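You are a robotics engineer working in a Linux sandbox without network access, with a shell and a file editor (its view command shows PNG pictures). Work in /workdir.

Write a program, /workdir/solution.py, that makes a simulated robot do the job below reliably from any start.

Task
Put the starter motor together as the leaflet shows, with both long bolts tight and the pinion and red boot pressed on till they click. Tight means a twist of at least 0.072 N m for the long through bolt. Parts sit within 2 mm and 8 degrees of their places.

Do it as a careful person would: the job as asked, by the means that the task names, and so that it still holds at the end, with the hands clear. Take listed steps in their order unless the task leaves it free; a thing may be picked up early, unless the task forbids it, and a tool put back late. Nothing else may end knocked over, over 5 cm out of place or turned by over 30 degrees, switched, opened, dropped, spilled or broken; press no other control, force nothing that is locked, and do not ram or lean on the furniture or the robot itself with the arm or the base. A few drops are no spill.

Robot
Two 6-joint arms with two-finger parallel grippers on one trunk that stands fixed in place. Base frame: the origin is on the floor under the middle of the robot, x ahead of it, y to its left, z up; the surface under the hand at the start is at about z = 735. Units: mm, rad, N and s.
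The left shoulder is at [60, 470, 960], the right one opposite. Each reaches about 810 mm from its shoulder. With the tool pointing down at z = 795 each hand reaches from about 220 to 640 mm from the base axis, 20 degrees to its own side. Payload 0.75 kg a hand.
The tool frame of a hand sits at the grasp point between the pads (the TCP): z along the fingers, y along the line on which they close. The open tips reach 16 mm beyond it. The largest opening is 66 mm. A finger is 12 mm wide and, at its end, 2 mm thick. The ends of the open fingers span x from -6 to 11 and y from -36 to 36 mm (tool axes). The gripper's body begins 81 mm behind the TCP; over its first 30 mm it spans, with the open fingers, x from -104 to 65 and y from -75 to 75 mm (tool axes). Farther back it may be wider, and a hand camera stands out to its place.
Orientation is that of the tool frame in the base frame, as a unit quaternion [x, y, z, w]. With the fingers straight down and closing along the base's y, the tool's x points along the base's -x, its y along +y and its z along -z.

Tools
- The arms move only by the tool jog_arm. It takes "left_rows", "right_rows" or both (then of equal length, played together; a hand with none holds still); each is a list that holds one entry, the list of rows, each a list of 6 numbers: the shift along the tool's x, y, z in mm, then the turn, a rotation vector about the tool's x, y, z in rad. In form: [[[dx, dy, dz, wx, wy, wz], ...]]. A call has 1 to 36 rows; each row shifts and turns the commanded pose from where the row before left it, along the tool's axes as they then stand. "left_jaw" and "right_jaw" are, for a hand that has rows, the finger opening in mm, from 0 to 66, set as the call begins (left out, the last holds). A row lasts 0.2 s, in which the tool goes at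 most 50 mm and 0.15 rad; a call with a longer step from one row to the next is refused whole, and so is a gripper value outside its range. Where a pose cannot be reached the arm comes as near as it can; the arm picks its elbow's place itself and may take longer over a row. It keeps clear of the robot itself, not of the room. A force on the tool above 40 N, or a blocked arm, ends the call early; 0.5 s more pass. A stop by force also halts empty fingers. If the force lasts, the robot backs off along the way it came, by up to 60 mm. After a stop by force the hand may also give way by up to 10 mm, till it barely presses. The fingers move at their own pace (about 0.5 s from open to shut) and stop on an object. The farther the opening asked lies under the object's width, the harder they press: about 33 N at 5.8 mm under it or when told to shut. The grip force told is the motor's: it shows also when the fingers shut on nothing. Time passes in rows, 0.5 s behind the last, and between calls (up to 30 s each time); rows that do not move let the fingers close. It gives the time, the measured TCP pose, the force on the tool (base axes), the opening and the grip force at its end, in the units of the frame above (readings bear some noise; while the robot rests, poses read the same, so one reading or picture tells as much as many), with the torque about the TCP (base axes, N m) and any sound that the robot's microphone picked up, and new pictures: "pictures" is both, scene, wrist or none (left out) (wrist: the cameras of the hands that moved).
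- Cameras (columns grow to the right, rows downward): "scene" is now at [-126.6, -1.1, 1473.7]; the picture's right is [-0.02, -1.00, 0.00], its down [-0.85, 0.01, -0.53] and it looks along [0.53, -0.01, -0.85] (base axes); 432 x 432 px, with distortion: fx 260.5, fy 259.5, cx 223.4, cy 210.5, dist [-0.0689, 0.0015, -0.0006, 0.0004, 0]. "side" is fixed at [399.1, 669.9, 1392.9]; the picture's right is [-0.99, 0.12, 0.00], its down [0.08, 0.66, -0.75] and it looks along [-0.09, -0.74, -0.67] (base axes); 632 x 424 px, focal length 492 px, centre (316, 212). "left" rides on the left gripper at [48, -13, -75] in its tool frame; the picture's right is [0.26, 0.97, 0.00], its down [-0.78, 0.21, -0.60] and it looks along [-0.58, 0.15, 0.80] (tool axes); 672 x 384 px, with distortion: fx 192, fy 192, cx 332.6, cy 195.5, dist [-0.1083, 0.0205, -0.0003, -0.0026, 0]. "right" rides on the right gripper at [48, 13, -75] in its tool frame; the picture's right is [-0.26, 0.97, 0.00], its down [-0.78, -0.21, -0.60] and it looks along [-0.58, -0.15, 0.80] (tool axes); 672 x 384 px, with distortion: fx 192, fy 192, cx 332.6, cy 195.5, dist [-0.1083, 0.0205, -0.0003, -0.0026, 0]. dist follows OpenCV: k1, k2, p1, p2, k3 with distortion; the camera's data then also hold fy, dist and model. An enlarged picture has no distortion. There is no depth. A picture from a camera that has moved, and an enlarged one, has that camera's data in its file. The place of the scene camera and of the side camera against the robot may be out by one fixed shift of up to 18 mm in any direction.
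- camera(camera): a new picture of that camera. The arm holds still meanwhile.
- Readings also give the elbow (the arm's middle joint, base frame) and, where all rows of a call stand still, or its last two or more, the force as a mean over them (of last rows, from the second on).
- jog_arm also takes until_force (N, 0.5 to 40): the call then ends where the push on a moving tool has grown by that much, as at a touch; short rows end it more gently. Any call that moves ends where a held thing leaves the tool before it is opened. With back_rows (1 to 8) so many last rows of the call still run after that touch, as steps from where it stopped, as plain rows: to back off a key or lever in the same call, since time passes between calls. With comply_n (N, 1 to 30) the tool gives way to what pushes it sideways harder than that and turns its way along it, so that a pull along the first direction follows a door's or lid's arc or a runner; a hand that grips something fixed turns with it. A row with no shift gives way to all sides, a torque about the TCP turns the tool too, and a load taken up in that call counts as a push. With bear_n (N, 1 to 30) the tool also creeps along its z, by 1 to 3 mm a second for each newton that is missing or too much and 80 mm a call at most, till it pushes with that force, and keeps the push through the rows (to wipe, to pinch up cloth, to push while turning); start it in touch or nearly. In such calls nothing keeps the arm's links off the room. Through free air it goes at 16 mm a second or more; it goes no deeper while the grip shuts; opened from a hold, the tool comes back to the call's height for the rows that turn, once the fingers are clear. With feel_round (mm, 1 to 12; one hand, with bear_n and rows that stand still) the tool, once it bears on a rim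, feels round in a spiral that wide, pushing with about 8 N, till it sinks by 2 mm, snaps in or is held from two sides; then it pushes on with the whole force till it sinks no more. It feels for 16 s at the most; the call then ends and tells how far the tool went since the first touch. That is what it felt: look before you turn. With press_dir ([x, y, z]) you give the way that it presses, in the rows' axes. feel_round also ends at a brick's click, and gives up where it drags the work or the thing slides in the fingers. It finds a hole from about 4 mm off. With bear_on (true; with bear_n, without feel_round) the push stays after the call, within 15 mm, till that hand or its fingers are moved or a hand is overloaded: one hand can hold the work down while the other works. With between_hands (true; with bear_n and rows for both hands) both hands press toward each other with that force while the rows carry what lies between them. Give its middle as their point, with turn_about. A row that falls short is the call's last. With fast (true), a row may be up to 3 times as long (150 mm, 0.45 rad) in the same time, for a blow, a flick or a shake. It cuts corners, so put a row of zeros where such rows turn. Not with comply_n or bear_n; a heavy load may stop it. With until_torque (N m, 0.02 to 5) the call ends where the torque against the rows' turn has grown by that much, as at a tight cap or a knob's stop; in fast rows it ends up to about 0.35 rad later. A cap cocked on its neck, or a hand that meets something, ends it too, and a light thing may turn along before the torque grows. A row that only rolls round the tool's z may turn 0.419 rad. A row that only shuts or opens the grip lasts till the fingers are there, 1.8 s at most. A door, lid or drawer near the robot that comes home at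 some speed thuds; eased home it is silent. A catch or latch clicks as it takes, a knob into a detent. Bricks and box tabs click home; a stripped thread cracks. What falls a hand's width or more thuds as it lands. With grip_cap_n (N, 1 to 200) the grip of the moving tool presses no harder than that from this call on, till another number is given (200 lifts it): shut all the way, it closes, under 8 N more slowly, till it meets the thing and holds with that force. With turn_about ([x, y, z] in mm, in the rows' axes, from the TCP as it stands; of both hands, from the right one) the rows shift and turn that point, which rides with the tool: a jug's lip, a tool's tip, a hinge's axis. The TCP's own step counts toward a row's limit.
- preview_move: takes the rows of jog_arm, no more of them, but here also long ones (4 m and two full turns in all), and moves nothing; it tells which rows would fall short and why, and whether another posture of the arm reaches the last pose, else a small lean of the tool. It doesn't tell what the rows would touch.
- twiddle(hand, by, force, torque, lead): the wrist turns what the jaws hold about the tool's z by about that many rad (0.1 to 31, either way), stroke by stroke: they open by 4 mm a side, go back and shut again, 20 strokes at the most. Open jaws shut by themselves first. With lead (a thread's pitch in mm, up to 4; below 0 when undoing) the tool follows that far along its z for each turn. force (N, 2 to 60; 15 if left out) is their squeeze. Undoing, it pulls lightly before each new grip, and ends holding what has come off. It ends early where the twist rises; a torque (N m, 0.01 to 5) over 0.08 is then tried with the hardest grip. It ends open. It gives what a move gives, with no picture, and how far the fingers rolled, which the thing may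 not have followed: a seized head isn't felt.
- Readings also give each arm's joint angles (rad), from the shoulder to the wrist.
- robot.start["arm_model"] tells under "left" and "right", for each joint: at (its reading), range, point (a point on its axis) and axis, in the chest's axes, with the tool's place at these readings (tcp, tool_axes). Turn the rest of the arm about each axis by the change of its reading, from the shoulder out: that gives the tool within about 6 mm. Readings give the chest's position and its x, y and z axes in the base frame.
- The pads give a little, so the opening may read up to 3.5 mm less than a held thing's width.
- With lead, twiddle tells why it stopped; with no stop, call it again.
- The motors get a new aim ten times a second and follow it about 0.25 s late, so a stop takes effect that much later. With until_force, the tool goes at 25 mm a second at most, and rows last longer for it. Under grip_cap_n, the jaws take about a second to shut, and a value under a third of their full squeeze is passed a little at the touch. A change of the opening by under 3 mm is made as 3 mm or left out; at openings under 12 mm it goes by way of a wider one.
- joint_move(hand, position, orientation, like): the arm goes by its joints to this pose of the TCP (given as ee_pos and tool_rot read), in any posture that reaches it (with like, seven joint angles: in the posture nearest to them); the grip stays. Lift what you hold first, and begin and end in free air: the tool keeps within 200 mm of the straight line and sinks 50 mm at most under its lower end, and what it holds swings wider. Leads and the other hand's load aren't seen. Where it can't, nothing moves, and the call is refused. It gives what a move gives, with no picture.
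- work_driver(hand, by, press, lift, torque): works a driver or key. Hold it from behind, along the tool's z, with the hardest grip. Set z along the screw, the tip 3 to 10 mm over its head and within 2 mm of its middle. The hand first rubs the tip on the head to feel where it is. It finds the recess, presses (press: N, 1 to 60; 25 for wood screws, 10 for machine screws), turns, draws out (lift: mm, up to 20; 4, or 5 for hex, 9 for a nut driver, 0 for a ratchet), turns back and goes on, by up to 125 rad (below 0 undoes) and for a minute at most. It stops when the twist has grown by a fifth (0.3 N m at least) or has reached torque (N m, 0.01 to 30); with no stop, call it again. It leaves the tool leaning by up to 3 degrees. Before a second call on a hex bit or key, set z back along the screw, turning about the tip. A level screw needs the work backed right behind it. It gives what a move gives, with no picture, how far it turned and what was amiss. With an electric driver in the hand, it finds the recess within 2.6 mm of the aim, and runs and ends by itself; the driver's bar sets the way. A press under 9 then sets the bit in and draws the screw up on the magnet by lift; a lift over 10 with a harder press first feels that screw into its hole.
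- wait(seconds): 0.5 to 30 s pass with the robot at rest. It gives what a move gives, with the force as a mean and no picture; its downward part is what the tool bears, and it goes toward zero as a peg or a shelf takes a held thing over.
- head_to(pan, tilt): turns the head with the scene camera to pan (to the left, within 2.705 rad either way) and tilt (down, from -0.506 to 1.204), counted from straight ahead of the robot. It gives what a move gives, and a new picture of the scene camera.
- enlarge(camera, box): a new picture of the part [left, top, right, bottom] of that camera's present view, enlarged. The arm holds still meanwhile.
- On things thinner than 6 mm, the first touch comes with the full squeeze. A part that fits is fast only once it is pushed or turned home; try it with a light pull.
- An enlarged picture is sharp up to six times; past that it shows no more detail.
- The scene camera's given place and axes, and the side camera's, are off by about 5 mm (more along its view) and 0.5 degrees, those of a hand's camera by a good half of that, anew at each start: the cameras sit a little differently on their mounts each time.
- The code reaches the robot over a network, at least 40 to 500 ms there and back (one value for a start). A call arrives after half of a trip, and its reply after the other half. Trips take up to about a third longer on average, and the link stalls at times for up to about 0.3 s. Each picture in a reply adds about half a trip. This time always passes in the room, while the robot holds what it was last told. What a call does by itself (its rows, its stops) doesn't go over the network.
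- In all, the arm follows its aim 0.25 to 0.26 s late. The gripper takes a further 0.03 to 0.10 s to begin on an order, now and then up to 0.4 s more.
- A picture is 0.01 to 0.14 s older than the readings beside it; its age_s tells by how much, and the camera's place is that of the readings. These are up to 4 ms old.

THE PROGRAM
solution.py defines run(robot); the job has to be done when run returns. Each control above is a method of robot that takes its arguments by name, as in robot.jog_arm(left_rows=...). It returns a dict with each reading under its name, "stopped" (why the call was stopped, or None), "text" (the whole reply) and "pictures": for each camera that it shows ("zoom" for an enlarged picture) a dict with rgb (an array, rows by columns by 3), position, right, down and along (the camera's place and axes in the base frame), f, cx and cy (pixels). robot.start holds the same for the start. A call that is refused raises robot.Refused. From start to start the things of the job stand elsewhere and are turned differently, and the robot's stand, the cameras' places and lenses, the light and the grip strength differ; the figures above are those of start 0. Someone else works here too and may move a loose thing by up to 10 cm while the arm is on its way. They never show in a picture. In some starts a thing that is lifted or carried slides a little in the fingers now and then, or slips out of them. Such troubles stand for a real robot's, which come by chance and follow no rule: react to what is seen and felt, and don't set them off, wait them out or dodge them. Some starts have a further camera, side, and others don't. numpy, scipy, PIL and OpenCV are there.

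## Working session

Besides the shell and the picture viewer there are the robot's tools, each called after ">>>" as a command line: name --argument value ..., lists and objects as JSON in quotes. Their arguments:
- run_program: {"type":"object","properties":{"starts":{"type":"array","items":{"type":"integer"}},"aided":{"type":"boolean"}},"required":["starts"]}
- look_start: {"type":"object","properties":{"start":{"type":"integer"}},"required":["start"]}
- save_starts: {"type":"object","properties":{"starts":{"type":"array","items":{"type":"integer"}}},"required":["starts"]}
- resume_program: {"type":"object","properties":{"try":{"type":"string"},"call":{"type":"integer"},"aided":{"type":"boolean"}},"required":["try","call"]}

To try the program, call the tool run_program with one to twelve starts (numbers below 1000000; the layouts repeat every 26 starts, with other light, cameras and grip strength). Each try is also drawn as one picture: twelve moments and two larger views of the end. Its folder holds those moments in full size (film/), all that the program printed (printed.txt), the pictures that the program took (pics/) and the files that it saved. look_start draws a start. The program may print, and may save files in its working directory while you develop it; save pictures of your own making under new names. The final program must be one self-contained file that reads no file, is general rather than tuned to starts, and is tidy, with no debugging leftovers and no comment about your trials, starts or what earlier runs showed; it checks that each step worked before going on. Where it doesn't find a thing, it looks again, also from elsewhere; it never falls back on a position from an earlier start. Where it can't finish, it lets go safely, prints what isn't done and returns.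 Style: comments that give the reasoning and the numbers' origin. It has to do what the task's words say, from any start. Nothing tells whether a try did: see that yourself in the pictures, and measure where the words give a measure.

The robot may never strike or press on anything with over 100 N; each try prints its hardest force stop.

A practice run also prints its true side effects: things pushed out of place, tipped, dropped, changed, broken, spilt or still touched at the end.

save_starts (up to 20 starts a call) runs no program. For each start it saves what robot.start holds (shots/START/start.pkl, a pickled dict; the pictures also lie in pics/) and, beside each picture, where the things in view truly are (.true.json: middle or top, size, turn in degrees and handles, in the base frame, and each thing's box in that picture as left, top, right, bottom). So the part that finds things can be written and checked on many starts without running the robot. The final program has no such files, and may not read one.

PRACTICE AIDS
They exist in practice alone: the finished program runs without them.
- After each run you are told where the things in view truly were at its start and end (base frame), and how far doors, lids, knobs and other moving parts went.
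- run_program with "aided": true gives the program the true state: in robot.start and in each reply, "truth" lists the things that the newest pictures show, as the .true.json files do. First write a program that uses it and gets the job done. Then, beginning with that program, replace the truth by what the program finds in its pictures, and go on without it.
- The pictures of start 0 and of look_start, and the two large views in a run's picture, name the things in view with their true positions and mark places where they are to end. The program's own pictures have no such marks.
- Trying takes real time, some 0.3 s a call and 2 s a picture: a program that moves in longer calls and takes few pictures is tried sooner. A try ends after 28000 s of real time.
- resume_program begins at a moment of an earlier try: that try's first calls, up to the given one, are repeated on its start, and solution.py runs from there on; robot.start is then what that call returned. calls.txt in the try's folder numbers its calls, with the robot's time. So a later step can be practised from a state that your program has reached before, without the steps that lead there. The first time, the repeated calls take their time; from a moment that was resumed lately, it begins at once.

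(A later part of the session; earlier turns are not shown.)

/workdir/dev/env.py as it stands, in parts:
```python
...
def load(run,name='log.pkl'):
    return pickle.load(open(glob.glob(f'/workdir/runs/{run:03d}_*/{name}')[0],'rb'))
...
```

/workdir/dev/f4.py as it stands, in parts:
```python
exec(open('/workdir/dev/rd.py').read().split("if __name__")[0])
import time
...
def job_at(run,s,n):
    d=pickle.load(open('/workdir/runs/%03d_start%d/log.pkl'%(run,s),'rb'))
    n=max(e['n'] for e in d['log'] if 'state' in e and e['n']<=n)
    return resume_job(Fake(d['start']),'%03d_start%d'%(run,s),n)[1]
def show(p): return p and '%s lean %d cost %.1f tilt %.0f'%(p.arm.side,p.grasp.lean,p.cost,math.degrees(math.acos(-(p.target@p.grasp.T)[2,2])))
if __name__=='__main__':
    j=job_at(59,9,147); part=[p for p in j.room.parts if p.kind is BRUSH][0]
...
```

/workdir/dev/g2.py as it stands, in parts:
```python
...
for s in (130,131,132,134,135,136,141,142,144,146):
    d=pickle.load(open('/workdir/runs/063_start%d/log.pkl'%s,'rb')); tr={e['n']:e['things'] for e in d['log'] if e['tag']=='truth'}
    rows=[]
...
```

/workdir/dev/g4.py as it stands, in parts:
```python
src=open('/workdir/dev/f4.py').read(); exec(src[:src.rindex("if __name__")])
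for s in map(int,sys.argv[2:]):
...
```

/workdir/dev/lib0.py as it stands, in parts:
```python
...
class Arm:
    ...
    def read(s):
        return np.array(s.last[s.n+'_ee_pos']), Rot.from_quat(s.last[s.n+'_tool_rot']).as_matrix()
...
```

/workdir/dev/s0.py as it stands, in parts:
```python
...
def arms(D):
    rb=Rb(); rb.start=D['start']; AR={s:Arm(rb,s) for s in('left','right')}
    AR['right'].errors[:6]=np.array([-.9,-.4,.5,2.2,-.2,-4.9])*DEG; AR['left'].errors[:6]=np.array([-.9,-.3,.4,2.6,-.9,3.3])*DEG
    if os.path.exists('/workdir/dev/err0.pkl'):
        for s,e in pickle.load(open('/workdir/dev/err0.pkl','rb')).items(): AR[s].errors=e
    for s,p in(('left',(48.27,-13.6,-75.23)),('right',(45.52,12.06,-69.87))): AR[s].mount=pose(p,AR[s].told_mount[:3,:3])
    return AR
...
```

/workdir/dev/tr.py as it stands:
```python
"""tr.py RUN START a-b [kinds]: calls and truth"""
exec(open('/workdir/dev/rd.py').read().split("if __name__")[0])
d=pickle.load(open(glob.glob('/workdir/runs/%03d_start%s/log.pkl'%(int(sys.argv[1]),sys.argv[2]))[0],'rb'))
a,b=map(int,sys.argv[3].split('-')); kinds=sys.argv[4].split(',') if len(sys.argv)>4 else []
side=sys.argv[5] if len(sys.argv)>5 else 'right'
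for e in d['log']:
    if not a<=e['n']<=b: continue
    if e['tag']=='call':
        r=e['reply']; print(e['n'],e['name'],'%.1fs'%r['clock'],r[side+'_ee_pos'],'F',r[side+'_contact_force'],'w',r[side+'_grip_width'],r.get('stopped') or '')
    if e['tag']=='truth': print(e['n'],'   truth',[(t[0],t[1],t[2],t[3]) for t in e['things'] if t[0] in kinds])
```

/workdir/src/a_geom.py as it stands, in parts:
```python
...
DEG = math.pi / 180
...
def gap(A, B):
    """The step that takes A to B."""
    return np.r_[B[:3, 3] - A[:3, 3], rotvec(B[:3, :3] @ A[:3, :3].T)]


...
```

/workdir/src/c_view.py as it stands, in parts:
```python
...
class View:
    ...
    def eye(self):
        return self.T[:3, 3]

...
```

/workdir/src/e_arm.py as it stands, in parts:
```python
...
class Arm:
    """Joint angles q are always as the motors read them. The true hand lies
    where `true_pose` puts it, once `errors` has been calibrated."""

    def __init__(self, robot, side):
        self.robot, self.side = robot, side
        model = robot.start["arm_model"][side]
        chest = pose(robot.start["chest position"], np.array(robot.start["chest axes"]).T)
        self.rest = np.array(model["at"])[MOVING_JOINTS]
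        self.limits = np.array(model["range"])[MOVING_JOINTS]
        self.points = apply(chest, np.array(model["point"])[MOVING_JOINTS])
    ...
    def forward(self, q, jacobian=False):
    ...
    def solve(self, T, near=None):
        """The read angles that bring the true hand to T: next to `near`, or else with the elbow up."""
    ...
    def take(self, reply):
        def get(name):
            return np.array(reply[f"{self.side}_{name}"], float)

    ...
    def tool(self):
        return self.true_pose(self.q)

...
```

```bash
cd /workdir; cat > dev/g5.py <<'E'
src=open('/workdir/dev/f4.py').read(); exec(src[:src.rindex("if __name__")])
def data(run,s):
    d=pickle.load(open('/workdir/runs/%03d_start%d/log.pkl'%(run,s),'rb'))
    j=job_at(run,s,5000); last=None; out={0:[],1:[]}
    n0=max(e['n'] for e in d['log'] if e.get('what')=='calibrated')
    for e in d['log']:
        if e['tag']=='call': last=e
        if e['tag']=='note' and 'tool' in e and e['n']>n0 and e['n']==last['n']+1:
            for a in j.arms: a.take(last['reply'])
            k=int(np.argmin([np.linalg.norm(a.tool[:3,3]-e['tool'][:3,3]) for a in j.arms])); a=j.arms[k]
            try: q=a.solve(e['tool'],a.q); q=a.solve(e['tool'],q)
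            except Trouble: continue
            out[k].append((e['n'],a.read,a.forward(a.q),a.forward(q)@a.told_mount,a.q))
    return j,out
if __name__=='__main__':
  for s in map(int,sys.argv[2:]):
    j,out=data(int(sys.argv[1]),s)
    for k in (0,1):
        o=sorted(out[k],key=lambda x:x[0]); a=j.arms[k]
        if len(o)<8: continue
        A=np.vstack([np.c_[r[2][:3,:3],np.eye(3)] for r in o]); b=np.concatenate([r[3][:3,3]-r[2][:3,3] for r in o])
        x=np.linalg.lstsq(A,b,rcond=None)[0]; res=(A@x-b).reshape(-1,3)
        x0=np.linalg.lstsq(A[:,:3],b,rcond=None)[0]; res0=(A[:,:3]@x0-b).reshape(-1,3)
        rr=np.array([gap(r[2]@a.told_mount,r[3])[3:]/DEG for r in o])
        print(s,a.side,len(o),'told',a.told_mount[:3,3].round(1),'tool-only',x0.round(1),res0.std(0).round(2),'| both',x.round(1),res.std(0).round(2),'rot',rr.mean(0).round(2),rr.std(0).round(2))
E
python3 dev/g5.py 63 135 142 131 140 145
```

```text
135 left 19 told [ 47.3 -13.4 -74.1] tool-only [ 47.7 -13.  -74.1] [0.21 0.33 0.26] | both [ 48.3 -12.9 -74.7   0.9  -0.6  -0.5] [0.1  0.13 0.16] rot [ 0.02 -0.03  0.  ] [0.1  0.09 0.07]
135 right 192 told [ 48.   14.1 -74.7] tool-only [ 47.8  12.9 -74.7] [0.35 0.41 0.18] | both [ 48.3  12.7 -74.5  -0.1   1.5   0.1] [0.15 0.16 0.17] rot [ 0.08 -0.02  0.01] [0.11 0.12 0.13]
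142 left 86 told [ 47.6 -13.5 -74.3] tool-only [ 47.9 -12.9 -74.3] [0.32 0.25 0.21] | both [ 48.2 -12.9 -74.8   0.7  -0.5  -0.4] [0.21 0.15 0.2 ] rot [-0.08 -0.02  0.02] [0.07 0.11 0.14]
142 right 112 told [ 48.2  13.8 -74.7] tool-only [ 47.9  12.9 -74.6] [0.26 0.34 0.19] | both [ 48.2  12.7 -74.6   0.1   1.2   0.1] [0.15 0.17 0.18] rot [-0.05  0.07  0.01] [0.07 0.05 0.13]
131 left 18 told [ 49.1 -11.9 -74.4] tool-only [ 49.1 -12.7 -74.6] [0.22 0.5  0.3 ] | both [ 48.3 -12.6 -74.7  -0.8   0.6  -0.5] [0.13 0.18 0.11] rot [-0.01  0.05  0.02] [0.03 0.05 0.03]
131 right 184 told [ 48.3  11.2 -74.5] tool-only [ 48.5  12.5 -74.6] [0.3  0.28 0.17] | both [ 48.2  12.7 -74.6  -0.1  -1.4   0.1] [0.16 0.18 0.16] rot [0.03 0.04 0.07] [0.04 0.03 0.14]
140 right 42 told [ 48.6  13.6 -73.7] tool-only [ 49.   12.8 -73.4] [0.34 0.43 0.17] | both [ 49.7  13.2 -73.6   0.8   0.6  -0. ] [0.17 0.14 0.15] rot [-0.03 -0.11 -0.  ] [0.05 0.09 0.04]
145 left 57 told [ 47.5 -11.8 -74.5] tool-only [ 48.5 -11.9 -74.3] [0.38 0.33 0.17] | both [ 48.3 -12.7 -74.6   0.6   0.8  -0.4] [0.17 0.14 0.16] rot [-0.08 -0.09 -0.05] [0.07 0.05 0.04]
145 right 28 told [ 50.   12.8 -74.6] tool-only [ 49.   13.9 -74.8] [0.33 0.66 0.25] | both [ 48.   12.8 -74.8  -1.7  -0.2  -0.3] [0.17 0.15 0.18] rot [0.02 0.06 0.07] [0.04 0.05 0.04]
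```

```bash
cd /workdir; cat > dev/g6.py <<'E'
src=open('/workdir/dev/f4.py').read(); exec(src[:src.rindex("if __name__")])
rows=[]
for s in (135,142,131,145,134):
    d=pickle.load(open('/workdir/runs/063_start%d/log.pkl'%s,'rb'))
    last=None; first=None
    for e in d['log']:
        if e['tag']=='call': last=e; first=None
        if e['tag']=='note' and 'tool' in e:
            if first is None: first=e
            elif e['n']>first['n'] and np.linalg.norm(gap(first['tool'],e['tool'])[:3])<20: rows.append((e['n']-first['n'],*gap(first['tool'],e['tool'])[:3],np.linalg.norm(gap(first['tool'],e['tool'])[3:])/DEG))
R=np.array(rows); print(len(R))
for k in (1,2,3):
    m=R[R[:,0]==k]
    if len(m): print(k,len(m),'mean',m[:,1:].mean(0).round(3),'sd',m[:,1:].std(0).round(3),'max',np.abs(m[:,1:]).max(0).round(2))
E
python3 dev/g6.py; grep -n "view_of\|told_mount\|view\.q\|view\.tool\|camera_pose" src/*.py
```

```text
538
1 508 mean [0.03 0.02 0.11 0.04] sd [0.14 0.15 0.17 0.06] max [1.13 0.7  1.02 0.72]
2 25 mean [0.1  0.15 0.3  0.11] sd [0.18 0.35 0.41 0.09] max [0.5  1.   1.45 0.4 ]
3 5 mean [0.21 0.2  0.31 0.09] sd [0.22 0.3  0.24 0.03] max [0.47 0.63 0.6  0.12]
src/c_view.py:7:def camera_pose(picture):
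src/c_view.py:21:        self.T = camera_pose(picture) if T is None else T
src/e_arm.py:53:        self.mount = self.told_mount = inv(self.read) @ camera_pose(self.lens)
src/e_arm.py:161:    def view_of(self, picture):
src/e_arm.py:162:        q = self.inverse(camera_pose(picture) @ inv(self.told_mount), self.q)
src/e_arm.py:165:        view.q, view.tool, view.near = self.q, self.tool, [(fingers(self.width), self.tool)]
src/e_arm.py:171:        return self.view_of(self.robot.enlarge(camera=self.side, box=frame)["pictures"]["zoom"])
src/h_calibrate.py:25:        A, b, shares = np.eye(3) / 5 ** 2, arm.told_mount[:3, 3] / 5 ** 2, []
src/h_calibrate.py:27:            view, tip = View(picture, arm.told_mount), [fingers(opening)[0 if side < 0 else 3]]
src/h_calibrate.py:36:    arm.mount = pose(best[1], arm.told_mount[:3, :3])
src/h_calibrate.py:68:        if arm.mount is arm.told_mount:
src/h_calibrate.py:75:            sights.append((view.q, inv(view.T) @ T))
src/k_steps.py:140:            view = arm.view_of(self.robot.camera(camera=arm.side)["pictures"][arm.side])
src/l_hands.py:108:        note("hold", kind, view, fit, change=gap(hold.in_tool, pose(hold.felt) @ inv(view.tool) @ fit.T))
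src/l_hands.py:111:        hold.in_tool = pose(hold.felt) @ inv(view.tool) @ fit.T
```

```bash
cd /workdir; python3 dev/rd.py 63 145 | awk '/ cover/{f=1} f' | cut -c1-170 | grep -v " refit " | sed -n '1,200p' | awk '/ bolt/{f=1} f' | head -100
```

```text
356 634s locate bolt 0.67
356 634s plan bolt cost=9.72 arm=right lean=30
358 640s pregrasp bolt 0.68
360 643s grasp bolt [-0.0 0.0 0.1]
362 645s shut bolt width=7.90
365 650s hold bolt [0.9 -1.7 5.9|0.3 2.5 -0.2] 0.62
367 656s hold bolt [-0.1 -0.5 4.5|-0.1 2.4 0.3] 0.57
368 656s motor brack [1.6 -0.0 -1.2|-0.3 0.1 0.2] 0.47
371 662s hold bolt [0.2 0.1 -0.1|-0.0 1.1 0.3] 0.58
372 662s motor brack [-0.4 0.0 0.1|-0.1 -0.0 -0.1] 0.51
375 668s settled bolt [0.4 0.1 -0.4]
   lower 64.0(0.3,0.6) 58.8(0.0,-0.2)
379 674s hold bolt [1.2 -1.9 -2.7|1.0 1.0 -1.4] 0.52
380 674s motor brack [0.8 -1.7 2.9|-1.2 -1.3 0.7] 0.23
381 674s motor brack [0.3 0.4 1.5|-0.1 -0.5 0.9] 0.28
381 674s trouble  why=the motor is not where it was
385 686s found brack [-1.1 0.9 0.5|0.5 -0.2 -0.1] 0.61
387 694s hold bolt [0.9 0.3 0.3|-0.0 -0.5 0.2] 0.51
388 694s motor brack [1.4 -0.7 -2.1|-0.5 0.1 0.1] 0.49
391 700s hold bolt [-1.9 -0.1 -0.2|0.1 -0.7 -0.0] 0.49
392 700s motor brack [-0.1 0.1 0.8|-0.0 -0.0 -0.1] 0.48
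397 709s settled bolt [-0.2 -0.3 0.7]
   lower 61.6(-0.1,-0.8) 54.2(-0.5,-1.4)
402 715s hold bolt [2.6 3.1 -19.5|-1.0 11.8 1.9] 0.56
403 715s motor brack [-1.3 -1.0 0.4|0.0 -0.2 1.5] 0.46
   lower 10.9(-0.9,2.3)
414 734s trouble  why=the through bolt has left the fingers
420 749s motor brack [-0.4 1.6 0.7|1.5 -0.5 -1.0] 0.44
421 749s inspect bolt [0.1 0.2 -0.9|-1.1 -1.3 -0.4] free=[-2.8 -1.3 63.1|-1.2 1.3 0.1] free_share=0.26 0.14
423 757s motor brack [-0.5 -0.4 1.5|-0.6 0.2 0.1] 0.33
424 757s motor brack [-0.4 -0.4 1.0|-0.5 0.2 -0.3] 0.41
425 757s motor brack [-0.1 0.0 0.4|0.3 -0.2 0.5] 0.36
426 757s inspect bolt [-0.1 0.5 -0.4|1.9 -0.3 0.2] free=[-1.4 4.8 -0.8|5.5 -2.4 -0.0] free_share=0.17 0.12
437 783s locate bolt 0.65
437 783s plan bolt cost=8.80 arm=right lean=30
439 789s pregrasp bolt 0.63
442 793s grasp bolt [0.6 -0.1 -0.3]
444 796s shut bolt width=8.00
447 801s hold bolt [1.6 2.0 0.2|-1.2 0.9 1.5] 0.70
449 807s hold bolt [-0.1 -0.9 6.0|-0.1 3.0 0.3] 0.55
450 807s motor brack [0.2 -1.8 -1.5|-1.3 1.3 2.4] 0.37
453 812s hold bolt [0.1 0.0 -0.7|0.1 -0.3 -0.0] 0.53
454 812s motor brack [1.5 0.4 -1.1|-0.1 -0.8 -3.1] 0.41
457 819s settled bolt [0.4 0.1 0.7]
   lower 63.1(1.1,-0.7) 57.1(-0.1,-0.3)
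461 825s hold bolt [-1.7 0.5 -4.1|0.3 -4.2 -0.1] 0.67
462 825s motor brack [-1.3 1.0 1.2|1.1 -0.2 0.6] 0.45
   lower 3.0(0.2,0.5) -1.4(1.1,-1.0)
476 857s motor brack [-1.8 0.2 0.6|-0.1 0.3 -1.9] 0.39
477 857s inspect bolt [0.1 -0.0 -0.2|-0.3 0.0 -0.0] free=[0.1 -0.0 -0.2|-0.3 0.1 -0.0] free_share=0.59 0.59
477 857s begin  task=12
480 869s locate bolt 0.58
480 869s plan bolt cost=15.13 arm=right lean=48
482 877s pregrasp bolt 0.42
492 893s grasp bolt [-0.6 -0.1 -0.4]
494 895s shut bolt width=0.00
494 895s trouble  why=the fingers shut to 0.0 mm on the through bolt
499 907s locate bolt 0.54
499 907s plan bolt cost=20.22 arm=right lean=48
501 916s pregrasp bolt 0.42
504 921s grasp bolt [-0.1 -0.2 0.2]
506 924s shut bolt width=0.00
506 924s trouble  why=the fingers shut to 0.0 mm on the through bolt
511 936s locate bolt 0.53
511 936s plan bolt cost=24.47 arm=right lean=48
513 952s pregrasp bolt 0.27
513 952s trouble  why=the through bolt is not where it was
526 976s locate bolt 0.42
526 976s plan bolt cost=12.66 arm=right lean=48
529 988s pregrasp bolt 0.03
529 988s trouble  why=the through bolt is not where it was
543 1012s locate bolt 0.41
543 1012s trouble  why=there is no way to take hold of the through bolt
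547 1027s locate bolt 0.39
547 1027s trouble  why=there is no way to take hold of the through bolt
551 1041s locate bolt 0.35
562 1063s locate bolt 0.45
562 1063s plan bolt cost=14.65 arm=right lean=48
565 1076s pregrasp bolt 0.23
565 1076s trouble  why=the through bolt is not where it was
```

```bash
cd /workdir; python3 dev/tr.py 63 145 356-430 bolt,cover,bracket right | cut -c1-260 | awk '/truth/{k=$0; sub(/^[0-9]+ /,"",k); if(k==p) next; p=k} {print}' | sed -e 's/\.0//g'; rm -f /tmp/a.png;  python3 dev/rd.py 63 145 358-426 motor,hold,inspect >/dev/null; python3 dev/rd.py 63 145 364-403 motor,hold >/dev/null
```

```text
356    truth [('bracket', [365, 69, 756], -89, 0), ('cover', [363, 69, 822], -89, 0), ('bolt', [435, -135, 782], -90, 0), ('bolt', [435, -185, 782], -90, 0)]
357 jog_arm 639.5s [438.3, -138.6, 847.8] F [2, 1.8, -0.1] w 19.2 
359 jog_arm 641.3s [438.2, -137.8, 841.3] F [2, 0.2, 0.1] w 19.2 
360 jog_arm 642.9s [437.9, -138.8, 835.4] F [0.1, -0.5, -1] w 19.2 
361 jog_arm 644s [437.9, -138.8, 835.4] F [1.6, 1.3, 0.8] w 7.9 
362 jog_arm 645.2s [437.9, -138.8, 835.5] F [0.7, 0.9, 0.2] w 7.9 
363 jog_arm 648.1s [436.8, -139.4, 899.2] F [1.4, -0.1, -0.2] w 7.9 
364 jog_arm 650.2s [436.1, -138.6, 917.4] F [-0.5, 1.1, -0.6] w 7.9 
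365    truth [('bracket', [365, 69, 756], -89, 0), ('cover', [363, 69, 822], -89, 0), ('bolt', [434, -134, 864], -90, 1), ('bolt', [435, -185, 782], -90, 0)]
366 jog_arm 656.3s [358.8, 90.8, 931.7] F [1.3, 4.9, 0.3] w 7.9 
367    truth [('bracket', [365, 69, 756], -89, 0), ('cover', [363, 69, 822], -89, 0), ('bolt', [357, 102, 881], -102, 3), ('bolt', [435, -185, 782], -90, 0)]
368    truth [('bracket', [365, 69, 756], -89, 0), ('cover', [363, 69, 822], -89, 0), ('bolt', [358, 101, 881], -102, 3), ('bolt', [435, -185, 782], -90, 0)]
369 jog_arm 660.1s [359.4, 85.9, 921.6] F [-1, -0.7, -0.6] w 7.9 
370 jog_arm 661.6s [358.9, 85.3, 919.2] F [0.8, 0.7, -1.2] w 7.9 
371    truth [('bracket', [365, 69, 756], -89, 0), ('cover', [363, 69, 822], -89, 0), ('bolt', [357, 97, 869], -102, 5), ('bolt', [435, -185, 782], -90, 0)]
373 jog_arm 665.2s [357.4, 86.2, 917.3] F [1.7, 3.7, -0.6] w 7.9 
374 jog_arm 666.7s [357.5, 84.5, 916] F [-0.9, -0.5, -0.5] w 7.9 
375 jog_arm 668.2s [357.4, 84.3, 917.4] F [0.2, 1.6, -1.4] w 7.9 
376 jog_arm 669.9s [357.8, 85.3, 913.7] F [0.3, 1.4, -0.3] w 7.9 
377 jog_arm 671.4s [357.7, 84.5, 908.5] F [-1.6, -1.2, -0.8] w 7.9 
378 jog_arm 674.2s [363.9, 94.2, 900.1] F [0.8, 1.4, 16.6] w 7.9 
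379    truth [('bracket', [365, 69, 756], -89, 0), ('cover', [363, 71, 824], -89, 6), ('bolt', [359, 104, 858], -100, 3), ('bolt', [435, -185, 782], -90, 0)]
381    truth [('bracket', [365, 69, 756], -89, 0), ('cover', [362, 71, 824], -89, 6), ('bolt', [359, 104, 858], -100, 3), ('bolt', [435, -185, 782], -90, 0)]
382 jog_arm 678.8s [363.8, 94.1, 900.1] F [1.2, 2.9, 16.1] w 7.9 
383 joint_move 679.9s [364.2, 93.9, 900.3] F [-0.9, -1.4, 1] w 7.9 
384 jog_arm 686.4s [322.4, -526.9, 962] F [-1.1, 0.3, -1.1] w 7.9 
385    truth [('bracket', [365, 69, 756], -89, 0), ('cover', [363, 69, 822], -89, 0), ('bolt', [298, -538, 927], -139, 44), ('bolt', [435, -185, 782], -90, 0)]
386 jog_arm 693.8s [355.4, 85.2, 931.3] F [-1, -2.2, -1.2] w 7.9 
387    truth [('bracket', [365, 69, 756], -89, 0), ('cover', [363, 69, 822], -89, 0), ('bolt', [349, 93, 888], -101, 8), ('bolt', [435, -185, 782], -90, 0)]
389 jog_arm 698.1s [360.5, 87.3, 922.9] F [0.6, 0.4, 0.8] w 7.9 
390 jog_arm 699.6s [359.6, 86.1, 919] F [-1.3, -1.4, -0.6] w 7.9 
391    truth [('bracket', [365, 69, 756], -89, 0), ('cover', [363, 69, 822], -89, 0), ('bolt', [354, 93, 876], -101, 8), ('bolt', [435, -185, 782], -90, 0)]
393 jog_arm 703.3s [358.9, 84.1, 914.7] F [1.2, 2.4, 0.1] w 7.9 
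394 jog_arm 704.8s [358.7, 86.3, 916.3] F [0.9, 1.3, -0.4] w 7.9 
395 jog_arm 706.2s [356.7, 86.4, 915.2] F [1.3, 3.5, 0.1] w 7.9 
396 jog_arm 707.8s [357.9, 84.5, 914.8] F [-1.4, -2.6, -1.1] w 7.9 
397 jog_arm 709.3s [358.2, 85.8, 917] F [0.1, 0, -0.2] w 7.9 
398 jog_arm 711s [359, 86.2, 909.8] F [-0.5, -1.3, -1] w 7.9 
399 jog_arm 712.5s [358.8, 85.2, 902.3] F [-0.6, -0.6, -1.7] w 7.9 
400 jog_arm 715.1s [368.4, 94.3, 893.3] F [1.5, 2.4, 13.8] w 7.7 
401    truth [('bracket', [365, 69, 756], -89, 0), ('cover', [362, 69, 822], -88, 0), ('bolt', [357, 97, 856], -101, 22), ('bolt', [435, -185, 782], -90, 0)]
403    truth [('bracket', [365, 69, 756], -89, 0), ('cover', [362, 69, 822], -88, 0), ('bolt', [357, 96, 856], -101, 22), ('bolt', [435, -185, 782], -90, 0)]
404 joint_move 719s [368.7, 93.3, 892.7] F [-1.1, -1.2, 0.6] w 7.7 
405 jog_arm 721.7s [361.3, 82.1, 842.9] F [-0.3, 2.1, 1.4] w 2.6 
406 joint_move 722.5s [361.6, 81.9, 842.9] F [0.3, 0.4, -0.6] w 2.6 
407 jog_arm 724.5s [361.1, 81.9, 842.4] F [-1.2, 1.7, 2.3] w 2.6 
408 joint_move 725.4s [361.4, 81.8, 842.6] F [1, 1.6, -1.2] w 2.6 
409 jog_arm 727.2s [361.4, 81.3, 841.4] F [-2, -2.2, 2.1] w 2.6 
410 joint_move 728.1s [362, 81, 841.8] F [0.3, -0.1, -0.2] w 2.6 
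411 jog_arm 729.6s [361.9, 81.1, 841.5] F [0, 0.3, 3.1] w 2.6 
412 joint_move 730.5s [362.1, 81, 841.7] F [0.3, 1.8, -1] w 2.6 
413 jog_arm 732s [361.3, 81.6, 841.3] F [-1.4, -1.3, 3.1] w 2.6 
414 jog_arm 733.5s [361.8, 78, 844.1] F [-0.9, 1, -0.7] w 2.6 
415 jog_arm 734.8s [361.8, 78, 844.2] F [0.4, 0.9, -0.1] w 2.6 
416 jog_arm 736.1s [360.7, 79.2, 845.4] F [-0.8, 1.2, -1.1] w 10.6 
417 jog_arm 738.2s [360.1, 77.9, 867.5] F [1.1, 2.6, 0.2] w 10.6 
418 jog_arm 744.9s [323.2, -526.4, 962.8] F [2, -0.9, 1.8] w 65.5 
419 jog_arm 749.3s [322.8, -526.5, 962.4] F [1.2, -0.5, 0.3] w 65.5 
420    truth [('bracket', [365, 69, 756], -89, 0), ('cover', [362, 69, 822], -56, 0), ('bolt', [339, 73, 823], -21, 90), ('bolt', [435, -185, 782], -90, 0)]
422 jog_arm 756.7s [322.2, -526.6, 962.3] F [0.8, -0.2, -0.1] w 65.5 
427 jog_arm 769.6s [322.1, -526.7, 962.4] F [1.1, -0.4, 0.3] w 65.5 
```

View /tmp/a.png

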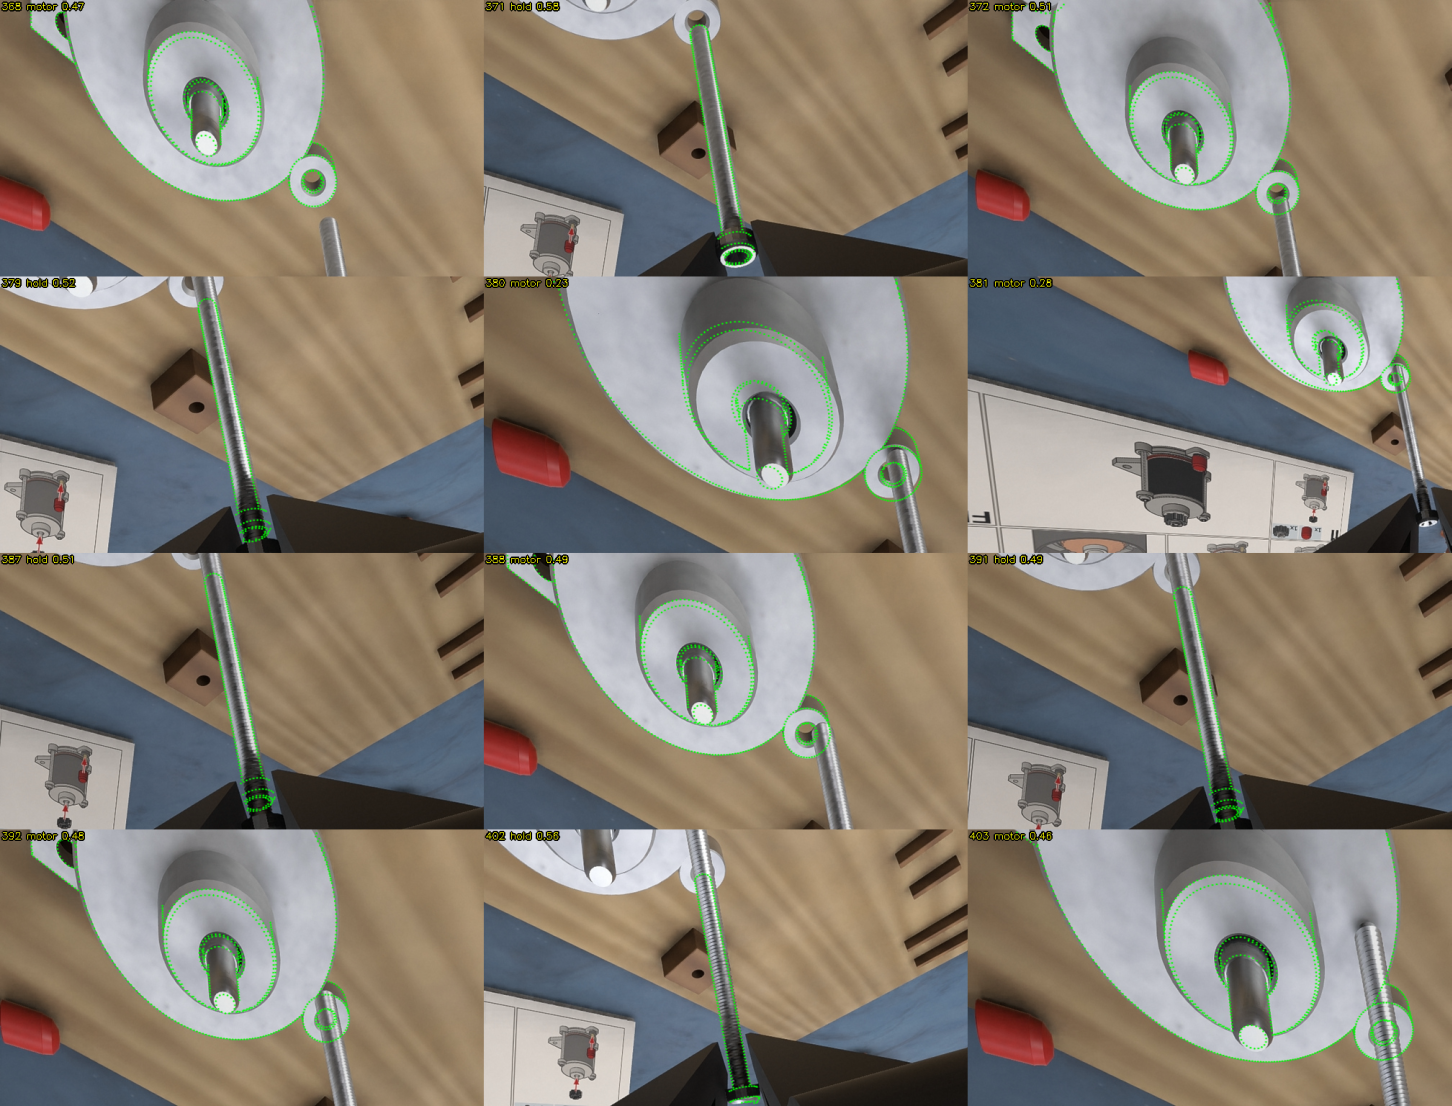

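```bash
cd /workdir; python3 dev/rd.py 63 140 60-400 | cut -c1-170 | grep -v " refit \| motor " | tail -42; python3 dev/tr.py 63 140 150-400 brush,housing,armature,bracket,boot,pinion,cover | grep truth | sed -e 's/\.0//g' | awk '{k=$0; sub(/^[0-9]+ /,"",k); if(k==p) next; p=k; print}' | tail -5 | cut -c1-400
```

```text
152 308s locate brush 0.68
152 308s plan brush cost=0.02 arm=right lean=0
154 312s pregrasp brush 0.65
158 318s grasp brush [-0.5 -0.3 -0.4]
160 321s shut brush width=10.80
162 323s hold brush [-0.3 0.5 -0.2|-1.6 -0.1 -0.4] 0.63
164 328s hold brush [-0.0 0.1 0.1|-0.5 0.1 -0.2] 0.61
168 333s hold brush [0.0 -0.1 -0.0|0.3 0.0 0.1] 0.63
174 342s settled brush [-0.1 -1.2 0.0]
   lower 2.2(-1.0,-0.3) 0.7(0.1,-0.2)
183 354s inspect brush [0.1 -1.5 0.5|-0.2 -0.5 -0.1] free=[0.1 -1.5 0.7|-0.2 -0.7 -0.1] free_share=0.59 0.59
183 354s begin  task=5
186 368s locate brush 0.25
197 394s locate brush 0.32
208 419s locate brush 0.25
219 446s locate brush 0.35
230 473s locate brush 0.27
241 499s locate brush 0.47
241 499s trouble  why=there is no way to take hold of the brush
245 514s locate brush 0.30
256 540s locate brush 0.48
256 540s trouble  why=there is no way to take hold of the brush
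260 551s locate brush 0.35
271 577s locate brush 0.21
282 604s locate brush 0.48
282 604s trouble  why=there is no way to take hold of the brush
286 617s locate brush 0.38
297 645s locate brush 0.33
309 673s locate brush 0.18
320 701s locate brush 0.47
320 701s trouble  why=there is no way to take hold of the brush
324 712s locate brush 0.40
324 712s nearer brush arm=right way=[-58.7 -3.0 1.9|11.0 4.9 -0.0]
339 751s locate brush 0.02
350 779s locate brush 0.40
350 779s trouble  why=there is no way to take hold of the brush
354 791s locate brush 0.37
365 820s locate brush 0.33
376 850s locate brush 0.25
387 880s locate brush 0.49
387 880s trouble  why=there is no way to take hold of the brush
393 893s locate brush 0.37
150    truth [('bracket', [350, -65, 756], -89, 0), ('brush', [416, -149, 751], -143, 0), ('brush', [408, 201, 751], 95, 0), ('armature', [481, 150, 785], -89, 0), ('housing', [357, 183, 773], 8, 0), ('cover', [367, -213, 756], 89, 0), ('pinion', [474, -45, 747], -71, 36), ('boot', [463, -98, 752], -100, 88)]
162    truth [('bracket', [350, -65, 756], -89, 0), ('brush', [416, -149, 769], -143, 0), ('brush', [408, 201, 751], 95, 0), ('armature', [481, 150, 785], -89, 0), ('housing', [357, 183, 773], 8, 0), ('cover', [367, -213, 756], 89, 0), ('pinion', [474, -45, 747], -71, 36), ('boot', [463, -98, 752], -100, 88)]
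164    truth [('bracket', [350, -65, 756], -89, 0), ('brush', [350, -50, 790], -90, 1), ('brush', [408, 201, 751], 95, 0), ('armature', [481, 150, 785], -89, 0), ('housing', [357, 183, 773], 8, 0), ('cover', [367, -213, 756], 89, 0), ('pinion', [474, -45, 747], -71, 36), ('boot', [463, -98, 752], -100, 88)]
168    truth [('bracket', [350, -65, 756], -89, 0), ('brush', [350, -51, 777], -89, 2), ('brush', [408, 201, 751], 95, 0), ('armature', [481, 150, 785], -89, 0), ('housing', [357, 183, 773], 8, 0), ('cover', [367, -213, 756], 89, 0), ('pinion', [474, -45, 747], -71, 36), ('boot', [463, -98, 752], -100, 88)]
182    truth [('bracket', [351, -65, 756], -89, 0), ('brush', [350, -51, 766], -89, 0), ('brush', [408, 201, 751], 95, 0), ('armature', [481, 150, 785], -89, 0), ('housing', [357, 183, 773], 8, 0), ('cover', [367, -213, 756], 89, 0), ('pinion', [474, -45, 747], -71, 36), ('boot', [463, -98, 752], -100, 88)]
```

```bash
cd /workdir; cat src/i_find.py; rm -f /tmp/a.png; python3 dev/rd.py 63 140 184-330 locate >/dev/null; python3 - <<'E'
import pickle,numpy as np
d=pickle.load(open('/workdir/runs/063_start140/log.pkl','rb'))
for e in d['log']:
    if e.get('what')=='locate' and e['n']>184: print(e['n'],e['T'][:3,3].round(0),round(e['share'],2),end=' | ')
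E
```

```text
# ---------------------------------------------------------------------------
# Finding things: colour proposes places, the models' edges decide
# ---------------------------------------------------------------------------

# The stretch of bench that the arms can work on (x, y), and the pixels per mm of its map.
MAP_NEAR, MAP_FAR, MAP_SIDE, MAP_SCALE = 200.0, 720.0, 500.0, 1.5


def overview(robot, camera, whole):
    """Enlargements of all that a camera shows of the bench, joined into one view that looks
    straight down from the camera's place. whole: the camera's full view, with its true pose."""
    grid = np.stack(np.meshgrid(np.arange(MAP_NEAR + 30, MAP_FAR, 10), np.arange(-450, 451, 10), BOARD_Z), -1)
    grid = grid[whole.shows(grid, 2) & (np.linalg.norm(grid - whole.eye, axis=-1) < 2 * (whole.eye[2] - BOARD_Z))]
    pixels, field = whole.project(grid), np.array([whole.width, whole.height])
    size = np.ceil(field / np.clip(MAP_SCALE / whole.scale(grid.mean(0)), 1, 6))
    low, high = pixels.min(0), np.maximum(pixels.max(0) - size, pixels.min(0))
    steps = [np.linspace(a, b, math.ceil((b - a) / (0.92 * s)) + 1) for a, b, s in zip(low, high, size)]
    tiles = []
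    for corner in itertools.product(*steps):
        corner = np.minimum(corner, field - size).round()
        if ((pixels > corner) & (pixels < corner + size)).all(1).any():
            frame = [int(v) for v in (*corner, *(corner + size))]
            tiles.append(View(robot.enlarge(camera=camera, box=frame)["pictures"]["zoom"], whole.T))
    return join(tiles)


def join(tiles):
    eye = tiles[0].eye
    size = round(2 * MAP_SIDE * MAP_SCALE), round((MAP_FAR - MAP_NEAR) * MAP_SCALE)
    view = View({"rgb": np.zeros((size[1], size[0], 3), np.uint8), "f": MAP_SCALE * (eye[2] - BOARD_Z),
                 "cx": (MAP_SIDE - eye[1]) * MAP_SCALE, "cy": (MAP_FAR - eye[0]) * MAP_SCALE}, pose(eye, np.c_[-Y, -X, -Z]))
    total, weights = np.zeros(view.rgb.shape, np.float32), np.zeros(view.rgb.shape[:2], np.float32)
    for tile in tiles:
        H = tile.matrix @ tile.T[:3, :3].T @ view.T[:3, :3] @ np.linalg.inv(view.matrix)
        # Each tile fades toward its border, so that its own exposure leaves no edge.
        fade = np.outer(*(np.minimum(np.arange(n), np.arange(n)[::-1]) for n in tile.rgb.shape[:2])).astype(np.float32)
        rgb, fade = (cv2.warpPerspective(image, H, size, flags=cv2.INTER_LINEAR | cv2.WARP_INVERSE_MAP)
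                     for image in (tile.rgb, fade))
        total, weights = total + rgb * fade[..., None], weights + fade
    view.rgb, view.covered = (total / (weights[..., None] + 1e-6)).astype(np.uint8), weights > 0
    return view


def tints(rgb):
    """Colours in the form that the paints are given in."""
    log = np.log(cv2.GaussianBlur(rgb.astype(np.float32), (0, 0), 0.8) + 8)
    return np.dstack([log[..., 0] - log[..., 1], log[..., 1] - log[..., 2], log.mean(2)])


class Survey:
    """A joined view, read in colour."""

    def __init__(self, view):
        self.view = view
        self.tints = tints(view.rgb)
        # The board is the one large thing of a warm, pale colour; it sets the white balance.
        warm = (np.abs(self.tints[..., 0] - 0.17) < 0.15) & (np.abs(self.tints[..., 1] - 0.28) < 0.17) & view.covered
        self.tints -= np.median(self.tints[largest_patch(warm, 12)], axis=0)
        self.wood = largest_patch(self.likeness([WOOD]) > 0.3, 12)
        white = self.likeness([PAPER]) > 0.2
        self.paper = white & largest_patch(grown(white, 3), 10) & ~grown(self.wood, 3)
        self.strange = (self.likeness([WOOD, BENCH]) < 0.02) & view.covered & ~self.paper
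        self.taken = ~view.covered

    def likeness(self, paints):
        return np.max([np.exp(-0.5 * (((self.tints - np.float32(p[:3])) / np.float32([p[3], p[3], p[4]])) ** 2).sum(2))
                       for p in paints], axis=0)

    def places(self, mask, z):
        """Where the lines of sight through these pixels reach the height z."""
        return self.view.at_height(np.argwhere(mask)[:, ::-1], z)

    def take(self, body, margin):
        self.taken |= grown(self.view.mask(body), margin * MAP_SCALE)

    def board(self, known=None):
        """The board's pose, from its outline and its fixtures."""
        T = known
        if T is None:
            corners = cv2.boxPoints(cv2.minAreaRect(self.places(self.wood, BOARD_Z)[:, :2].astype(np.float32)))
            # The robot's base may hide the near side: go by the far one.
            left, right = sorted(sorted(corners, key=lambda c: c[0])[2:], key=lambda c: -c[1])
            T = pose([*(left + right) / 2, BOARD_Z]) @ spin(math.atan2(*((right - left) * [1, -1]))) @ pose(-145 * X)
        solids = [BOARD] + FIXTURES
        T, _ = slide_to_edges(solids, T, self.view, 15)
        return fit_edges(solids, T, [self.view], [20, 20, 15, 0.004, 0.004, 0.05], [([PLATFORM], np.eye(4))], 12)

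    def leaflet(self):
        """The pose of the leaflet's foot: the straight line at which white begins most sharply."""
        points = self.places(self.paper, BENCH_Z)[::3]
        best = 0.25 * 420 * 4 * MAP_SCALE ** 2 / 3, None  # at least a quarter of its width has to show
        for yaw in np.arange(-40, 40, 0.5) * DEG if len(points) else ():
            depth, across, _ = (points @ rot(Z * yaw)).T
            step = np.convolve(np.bincount(depth.clip(0).astype(int)), [1] * 4 + [-1] * 4)[3:]
            if step.max() > best[0]:
                foot = across[np.abs(depth - step.argmax()) < 12]
                best = step.max(), spin(yaw) @ pose([step.argmax(), np.percentile(foot, [2, 98]).mean(), BENCH_Z])
        return best[1]

    def peaks(self, kind, room):
        """The pixels round which there is the most of this kind's first colour, on nothing too bulky to be it."""
        bulky = opened(self.strange & ~self.taken, (1.2 * kind.radius + 4) * MAP_SCALE)
        likeness = self.likeness(kind.paints[:1]) * ~self.taken * ~grown(bulky, 3)
        likeness = cv2.resize(likeness, None, fx=1 / 3, fy=1 / 3, interpolation=cv2.INTER_AREA)
        sigma = 0.75 * kind.radius * MAP_SCALE / 3
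        blobs = cv2.GaussianBlur(likeness, (0, 0), sigma) - cv2.GaussianBlur(likeness, (0, 0), 2 * sigma)
        found = np.argwhere((blobs == cv2.dilate(blobs, np.ones((7, 7)))) & (blobs > 0.01))
        pixels = found[np.argsort(-blobs[tuple(found.T)]), ::-1] * 3 + 1
        # The leaflet shows the same parts.
        points = self.view.at_height(pixels, BOARD_Z + 0.6 * kind.height)
        return pixels[np.min([wall.distance(points) for wall in room.walls], axis=0) > 0][:8]

    def candidates(self, kind, room):
        """Poses at which this kind may lie, with their scores, the best first."""
        view, fixtures, spread = self.view, [(FIXTURES, room.board)], [8, 8, 0.5, 0.1, 0.1, 0.2]
        likeness, found = self.likeness(kind.paints) * ~self.taken, []

        def rate(T, share, favour):
            inside = view.mask((kind.solids, T), fixtures)
            if (inside & ~self.taken).sum() > 0.3 * inside.sum():
                rim = grown(inside, 6) & ~grown(inside, 3)
                plain = 1 - 0.7 * (self.strange & ~self.taken)[rim].mean()
                found.append((favour * (share - CHANCE) * plain * math.sqrt(likeness[inside].mean()), share, T))

        # One view can't tell a thing on its rest from one lying flat behind it: the rest goes first.
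        for foot in RESTS.get(kind, ()):
            guesses = [room.board @ pose(foot) @ R for R in standing_poses(kind)]
            rate(*match(kind.solids, guesses, view, 4, spread, fixtures, 1, 4)[:2], 1.3)
        for pixel in self.peaks(kind, room):
            fit = match(kind.solids, room.lies(kind, view, pixel), view, 4 + 0.3 * kind.size, spread, fixtures, 3, 5.5)
            rate(room.lay(kind, pose(axes=fit.T[:3, :3]), view, view.project(apply(fit.T, kind.middle))), fit.share, 1)
        return sorted(found, key=lambda f: -f[0])

    def clutter(self):
        """Points that stand for whatever else lies about. One view gives no height, so each
        thing is taken to be as high as it is wide, anywhere along the line of sight."""
        strange = self.strange & ~self.taken
        depth = cv2.distanceTransform(strange.astype(np.uint8), cv2.DIST_L2, 3) / MAP_SCALE
        height = 1.7 * cv2.dilate(np.minimum(depth, 25), np.ones((31, 31))) * grown(depth > 4, 4 * MAP_SCALE)
        sparse = np.zeros_like(strange)
        sparse[::8, ::8] = True
        return np.vstack([self.places(sparse & (height > h), BOARD_Z + h) for h in range(0, 45, 6)])


def recognise(kind, T, view, room, others, doubt):
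    """How a part lies, from a close view of it: each way that it can rest is tried on a
    reduced picture, and the best few on the sharp one."""
    middle = apply(T, kind.middle)
    coarse = view.reduced(min(1, 20 / (kind.radius * view.scale(middle))))
    if room.on_rest(kind, T):
        guesses, spread = [T @ R for R in standing_poses(kind)], [8, 8, 2, 0.02, 0.02, 0.3]
    else:
        guesses, spread = [T] + room.lies(kind, view, view.project(middle)), [8, 8, 6, 0.1, 0.1, 0.3]
    slid = sorted((slide_to_edges(kind.solids, G, coarse, doubt, others) for G in guesses), key=lambda s: -s[1])
    fits = sorted((fit_edges(kind.solids, G, [coarse], spread, others, 4) for G in shortlist([G for G, _ in slid], 10)),
                  key=lambda f: -f.evidence)
    free = [fit_edges(kind.solids, G, [view], spread, others, 5.5) for G in shortlist([f.T for f in fits], 5)]
    # One view tells a tilt poorly: a part that fits about as well lying level does lie level.
    level = [fit_edges(kind.solids, levelled(kind, G), [view], [3, 3, 3, 0.006, 0.006, 0.1], others, 8)
             for G in shortlist([f.T for f in sorted(free, key=proof, reverse=True)], 1)]
    best, level = max(free, key=proof), max(level, key=proof)
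    return level if proof(level) > 0.87 * proof(best) else best


def stands_out(view, body, others):
    """Whether what lies inside a body's outline differs in colour from what lies round it. Grain
    and shadows can pass for a plain part's edges, but they change the hue by less than 7 %."""
    view = view.reduced(0.5)
    inside, colours = view.mask(body, [*others, *view.near]), tints(view.rgb)
    rim = grown(inside, 10) & ~grown(view.mask(body), 3)
    if not inside.any() or not rim.any():
        return False
    return np.median(np.abs((colours[inside] - np.median(colours[rim], axis=0)) * [1, 1, 0.15]).max(1)) > 0.07


def shortlist(poses, count):
    """The first few of these poses, and of the rest the first that stands, lies or is upside down."""
    ways = [round(T[2, 2]) for T in poses]
    return [T for i, T in enumerate(poses) if i < count or ways[i] not in ways[:i]]


def proof(fit):
    """Evidence among poses of the right part: the wrong way up, it still shares its outline with the right way."""
    return (fit.share - 1.5 * CHANCE) * fit.length


def levelled(kind, T):
    """T, turned about the part's middle so that its axis is upright or level, whichever is nearer."""
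    axes = T[:3, :3]
    if abs(axes[2, 2]) > 0.7 or kind.fold == 2:
        highest = axes[:, np.abs(axes[2]).argmax()]
        turn = align(highest, Z * np.sign(highest[2]))
    else:
        turn = align(axes[:, 2], unit(axes[:, 2] * [1, 1, 0]))
    return pose(apply(T, kind.middle), turn @ axes) @ pose(-kind.middle)


def grown(mask, pixels):
    return cv2.distanceTransform((~mask).astype(np.uint8), cv2.DIST_L2, 5) <= pixels


def opened(mask, pixels):
    """The mask without all that is thinner than twice this."""
    return grown(~grown(~mask, pixels), pixels)


def largest_patch(mask, pixels):
    count, labels, stats, _ = cv2.connectedComponentsWithStats(opened(mask, pixels).astype(np.uint8))
    return labels == 1 + stats[1:, cv2.CC_STAT_AREA].argmax() if count > 1 else np.zeros_like(mask)
186 [ 240. -193.  770.] 0.25 | 197 [ 233. -230.  754.] 0.32 | 208 [ 232. -205.  757.] 0.25 | 219 [ 630. -420.  741.] 0.35 | 230 [ 228. -234.  749.] 0.27 | 241 [ 630. -435.  753.] 0.47 | 245 [ 628. -437.  745.] 0.3 | 256 [ 630. -435.  753.] 0.48 | 260 [ 628. -438.  747.] 0.35 | 271 [ 635. -495.  748.] 0.21 | 282 [ 631. -431.  729.] 0.48 | 286 [ 625. -427.  739.] 0.38 | 297 [477. -60. 756.] 0.33 | 309 [ 643. -497.  734.] 0.18 | 320 [ 630. -435.  753.] 0.47 | 324 [ 636. -431.  748.] 0.4 | 339 [ 583. -440.  748.] 0.02 | 350 [ 631. -444.  730.] 0.4 | 354 [ 633. -432.  759.] 0.37 | 365 [477. -49. 740.] 0.33 | 376 [ 227. -305.  735.] 0.25 | 387 [ 630. -435.  752.] 0.49 | 393 [ 627. -444.  751.] 0.37 | 404 [ 227. -318.  747.] 0.21 | 415 [ 637. -436.  727.] 0.4 | 
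```

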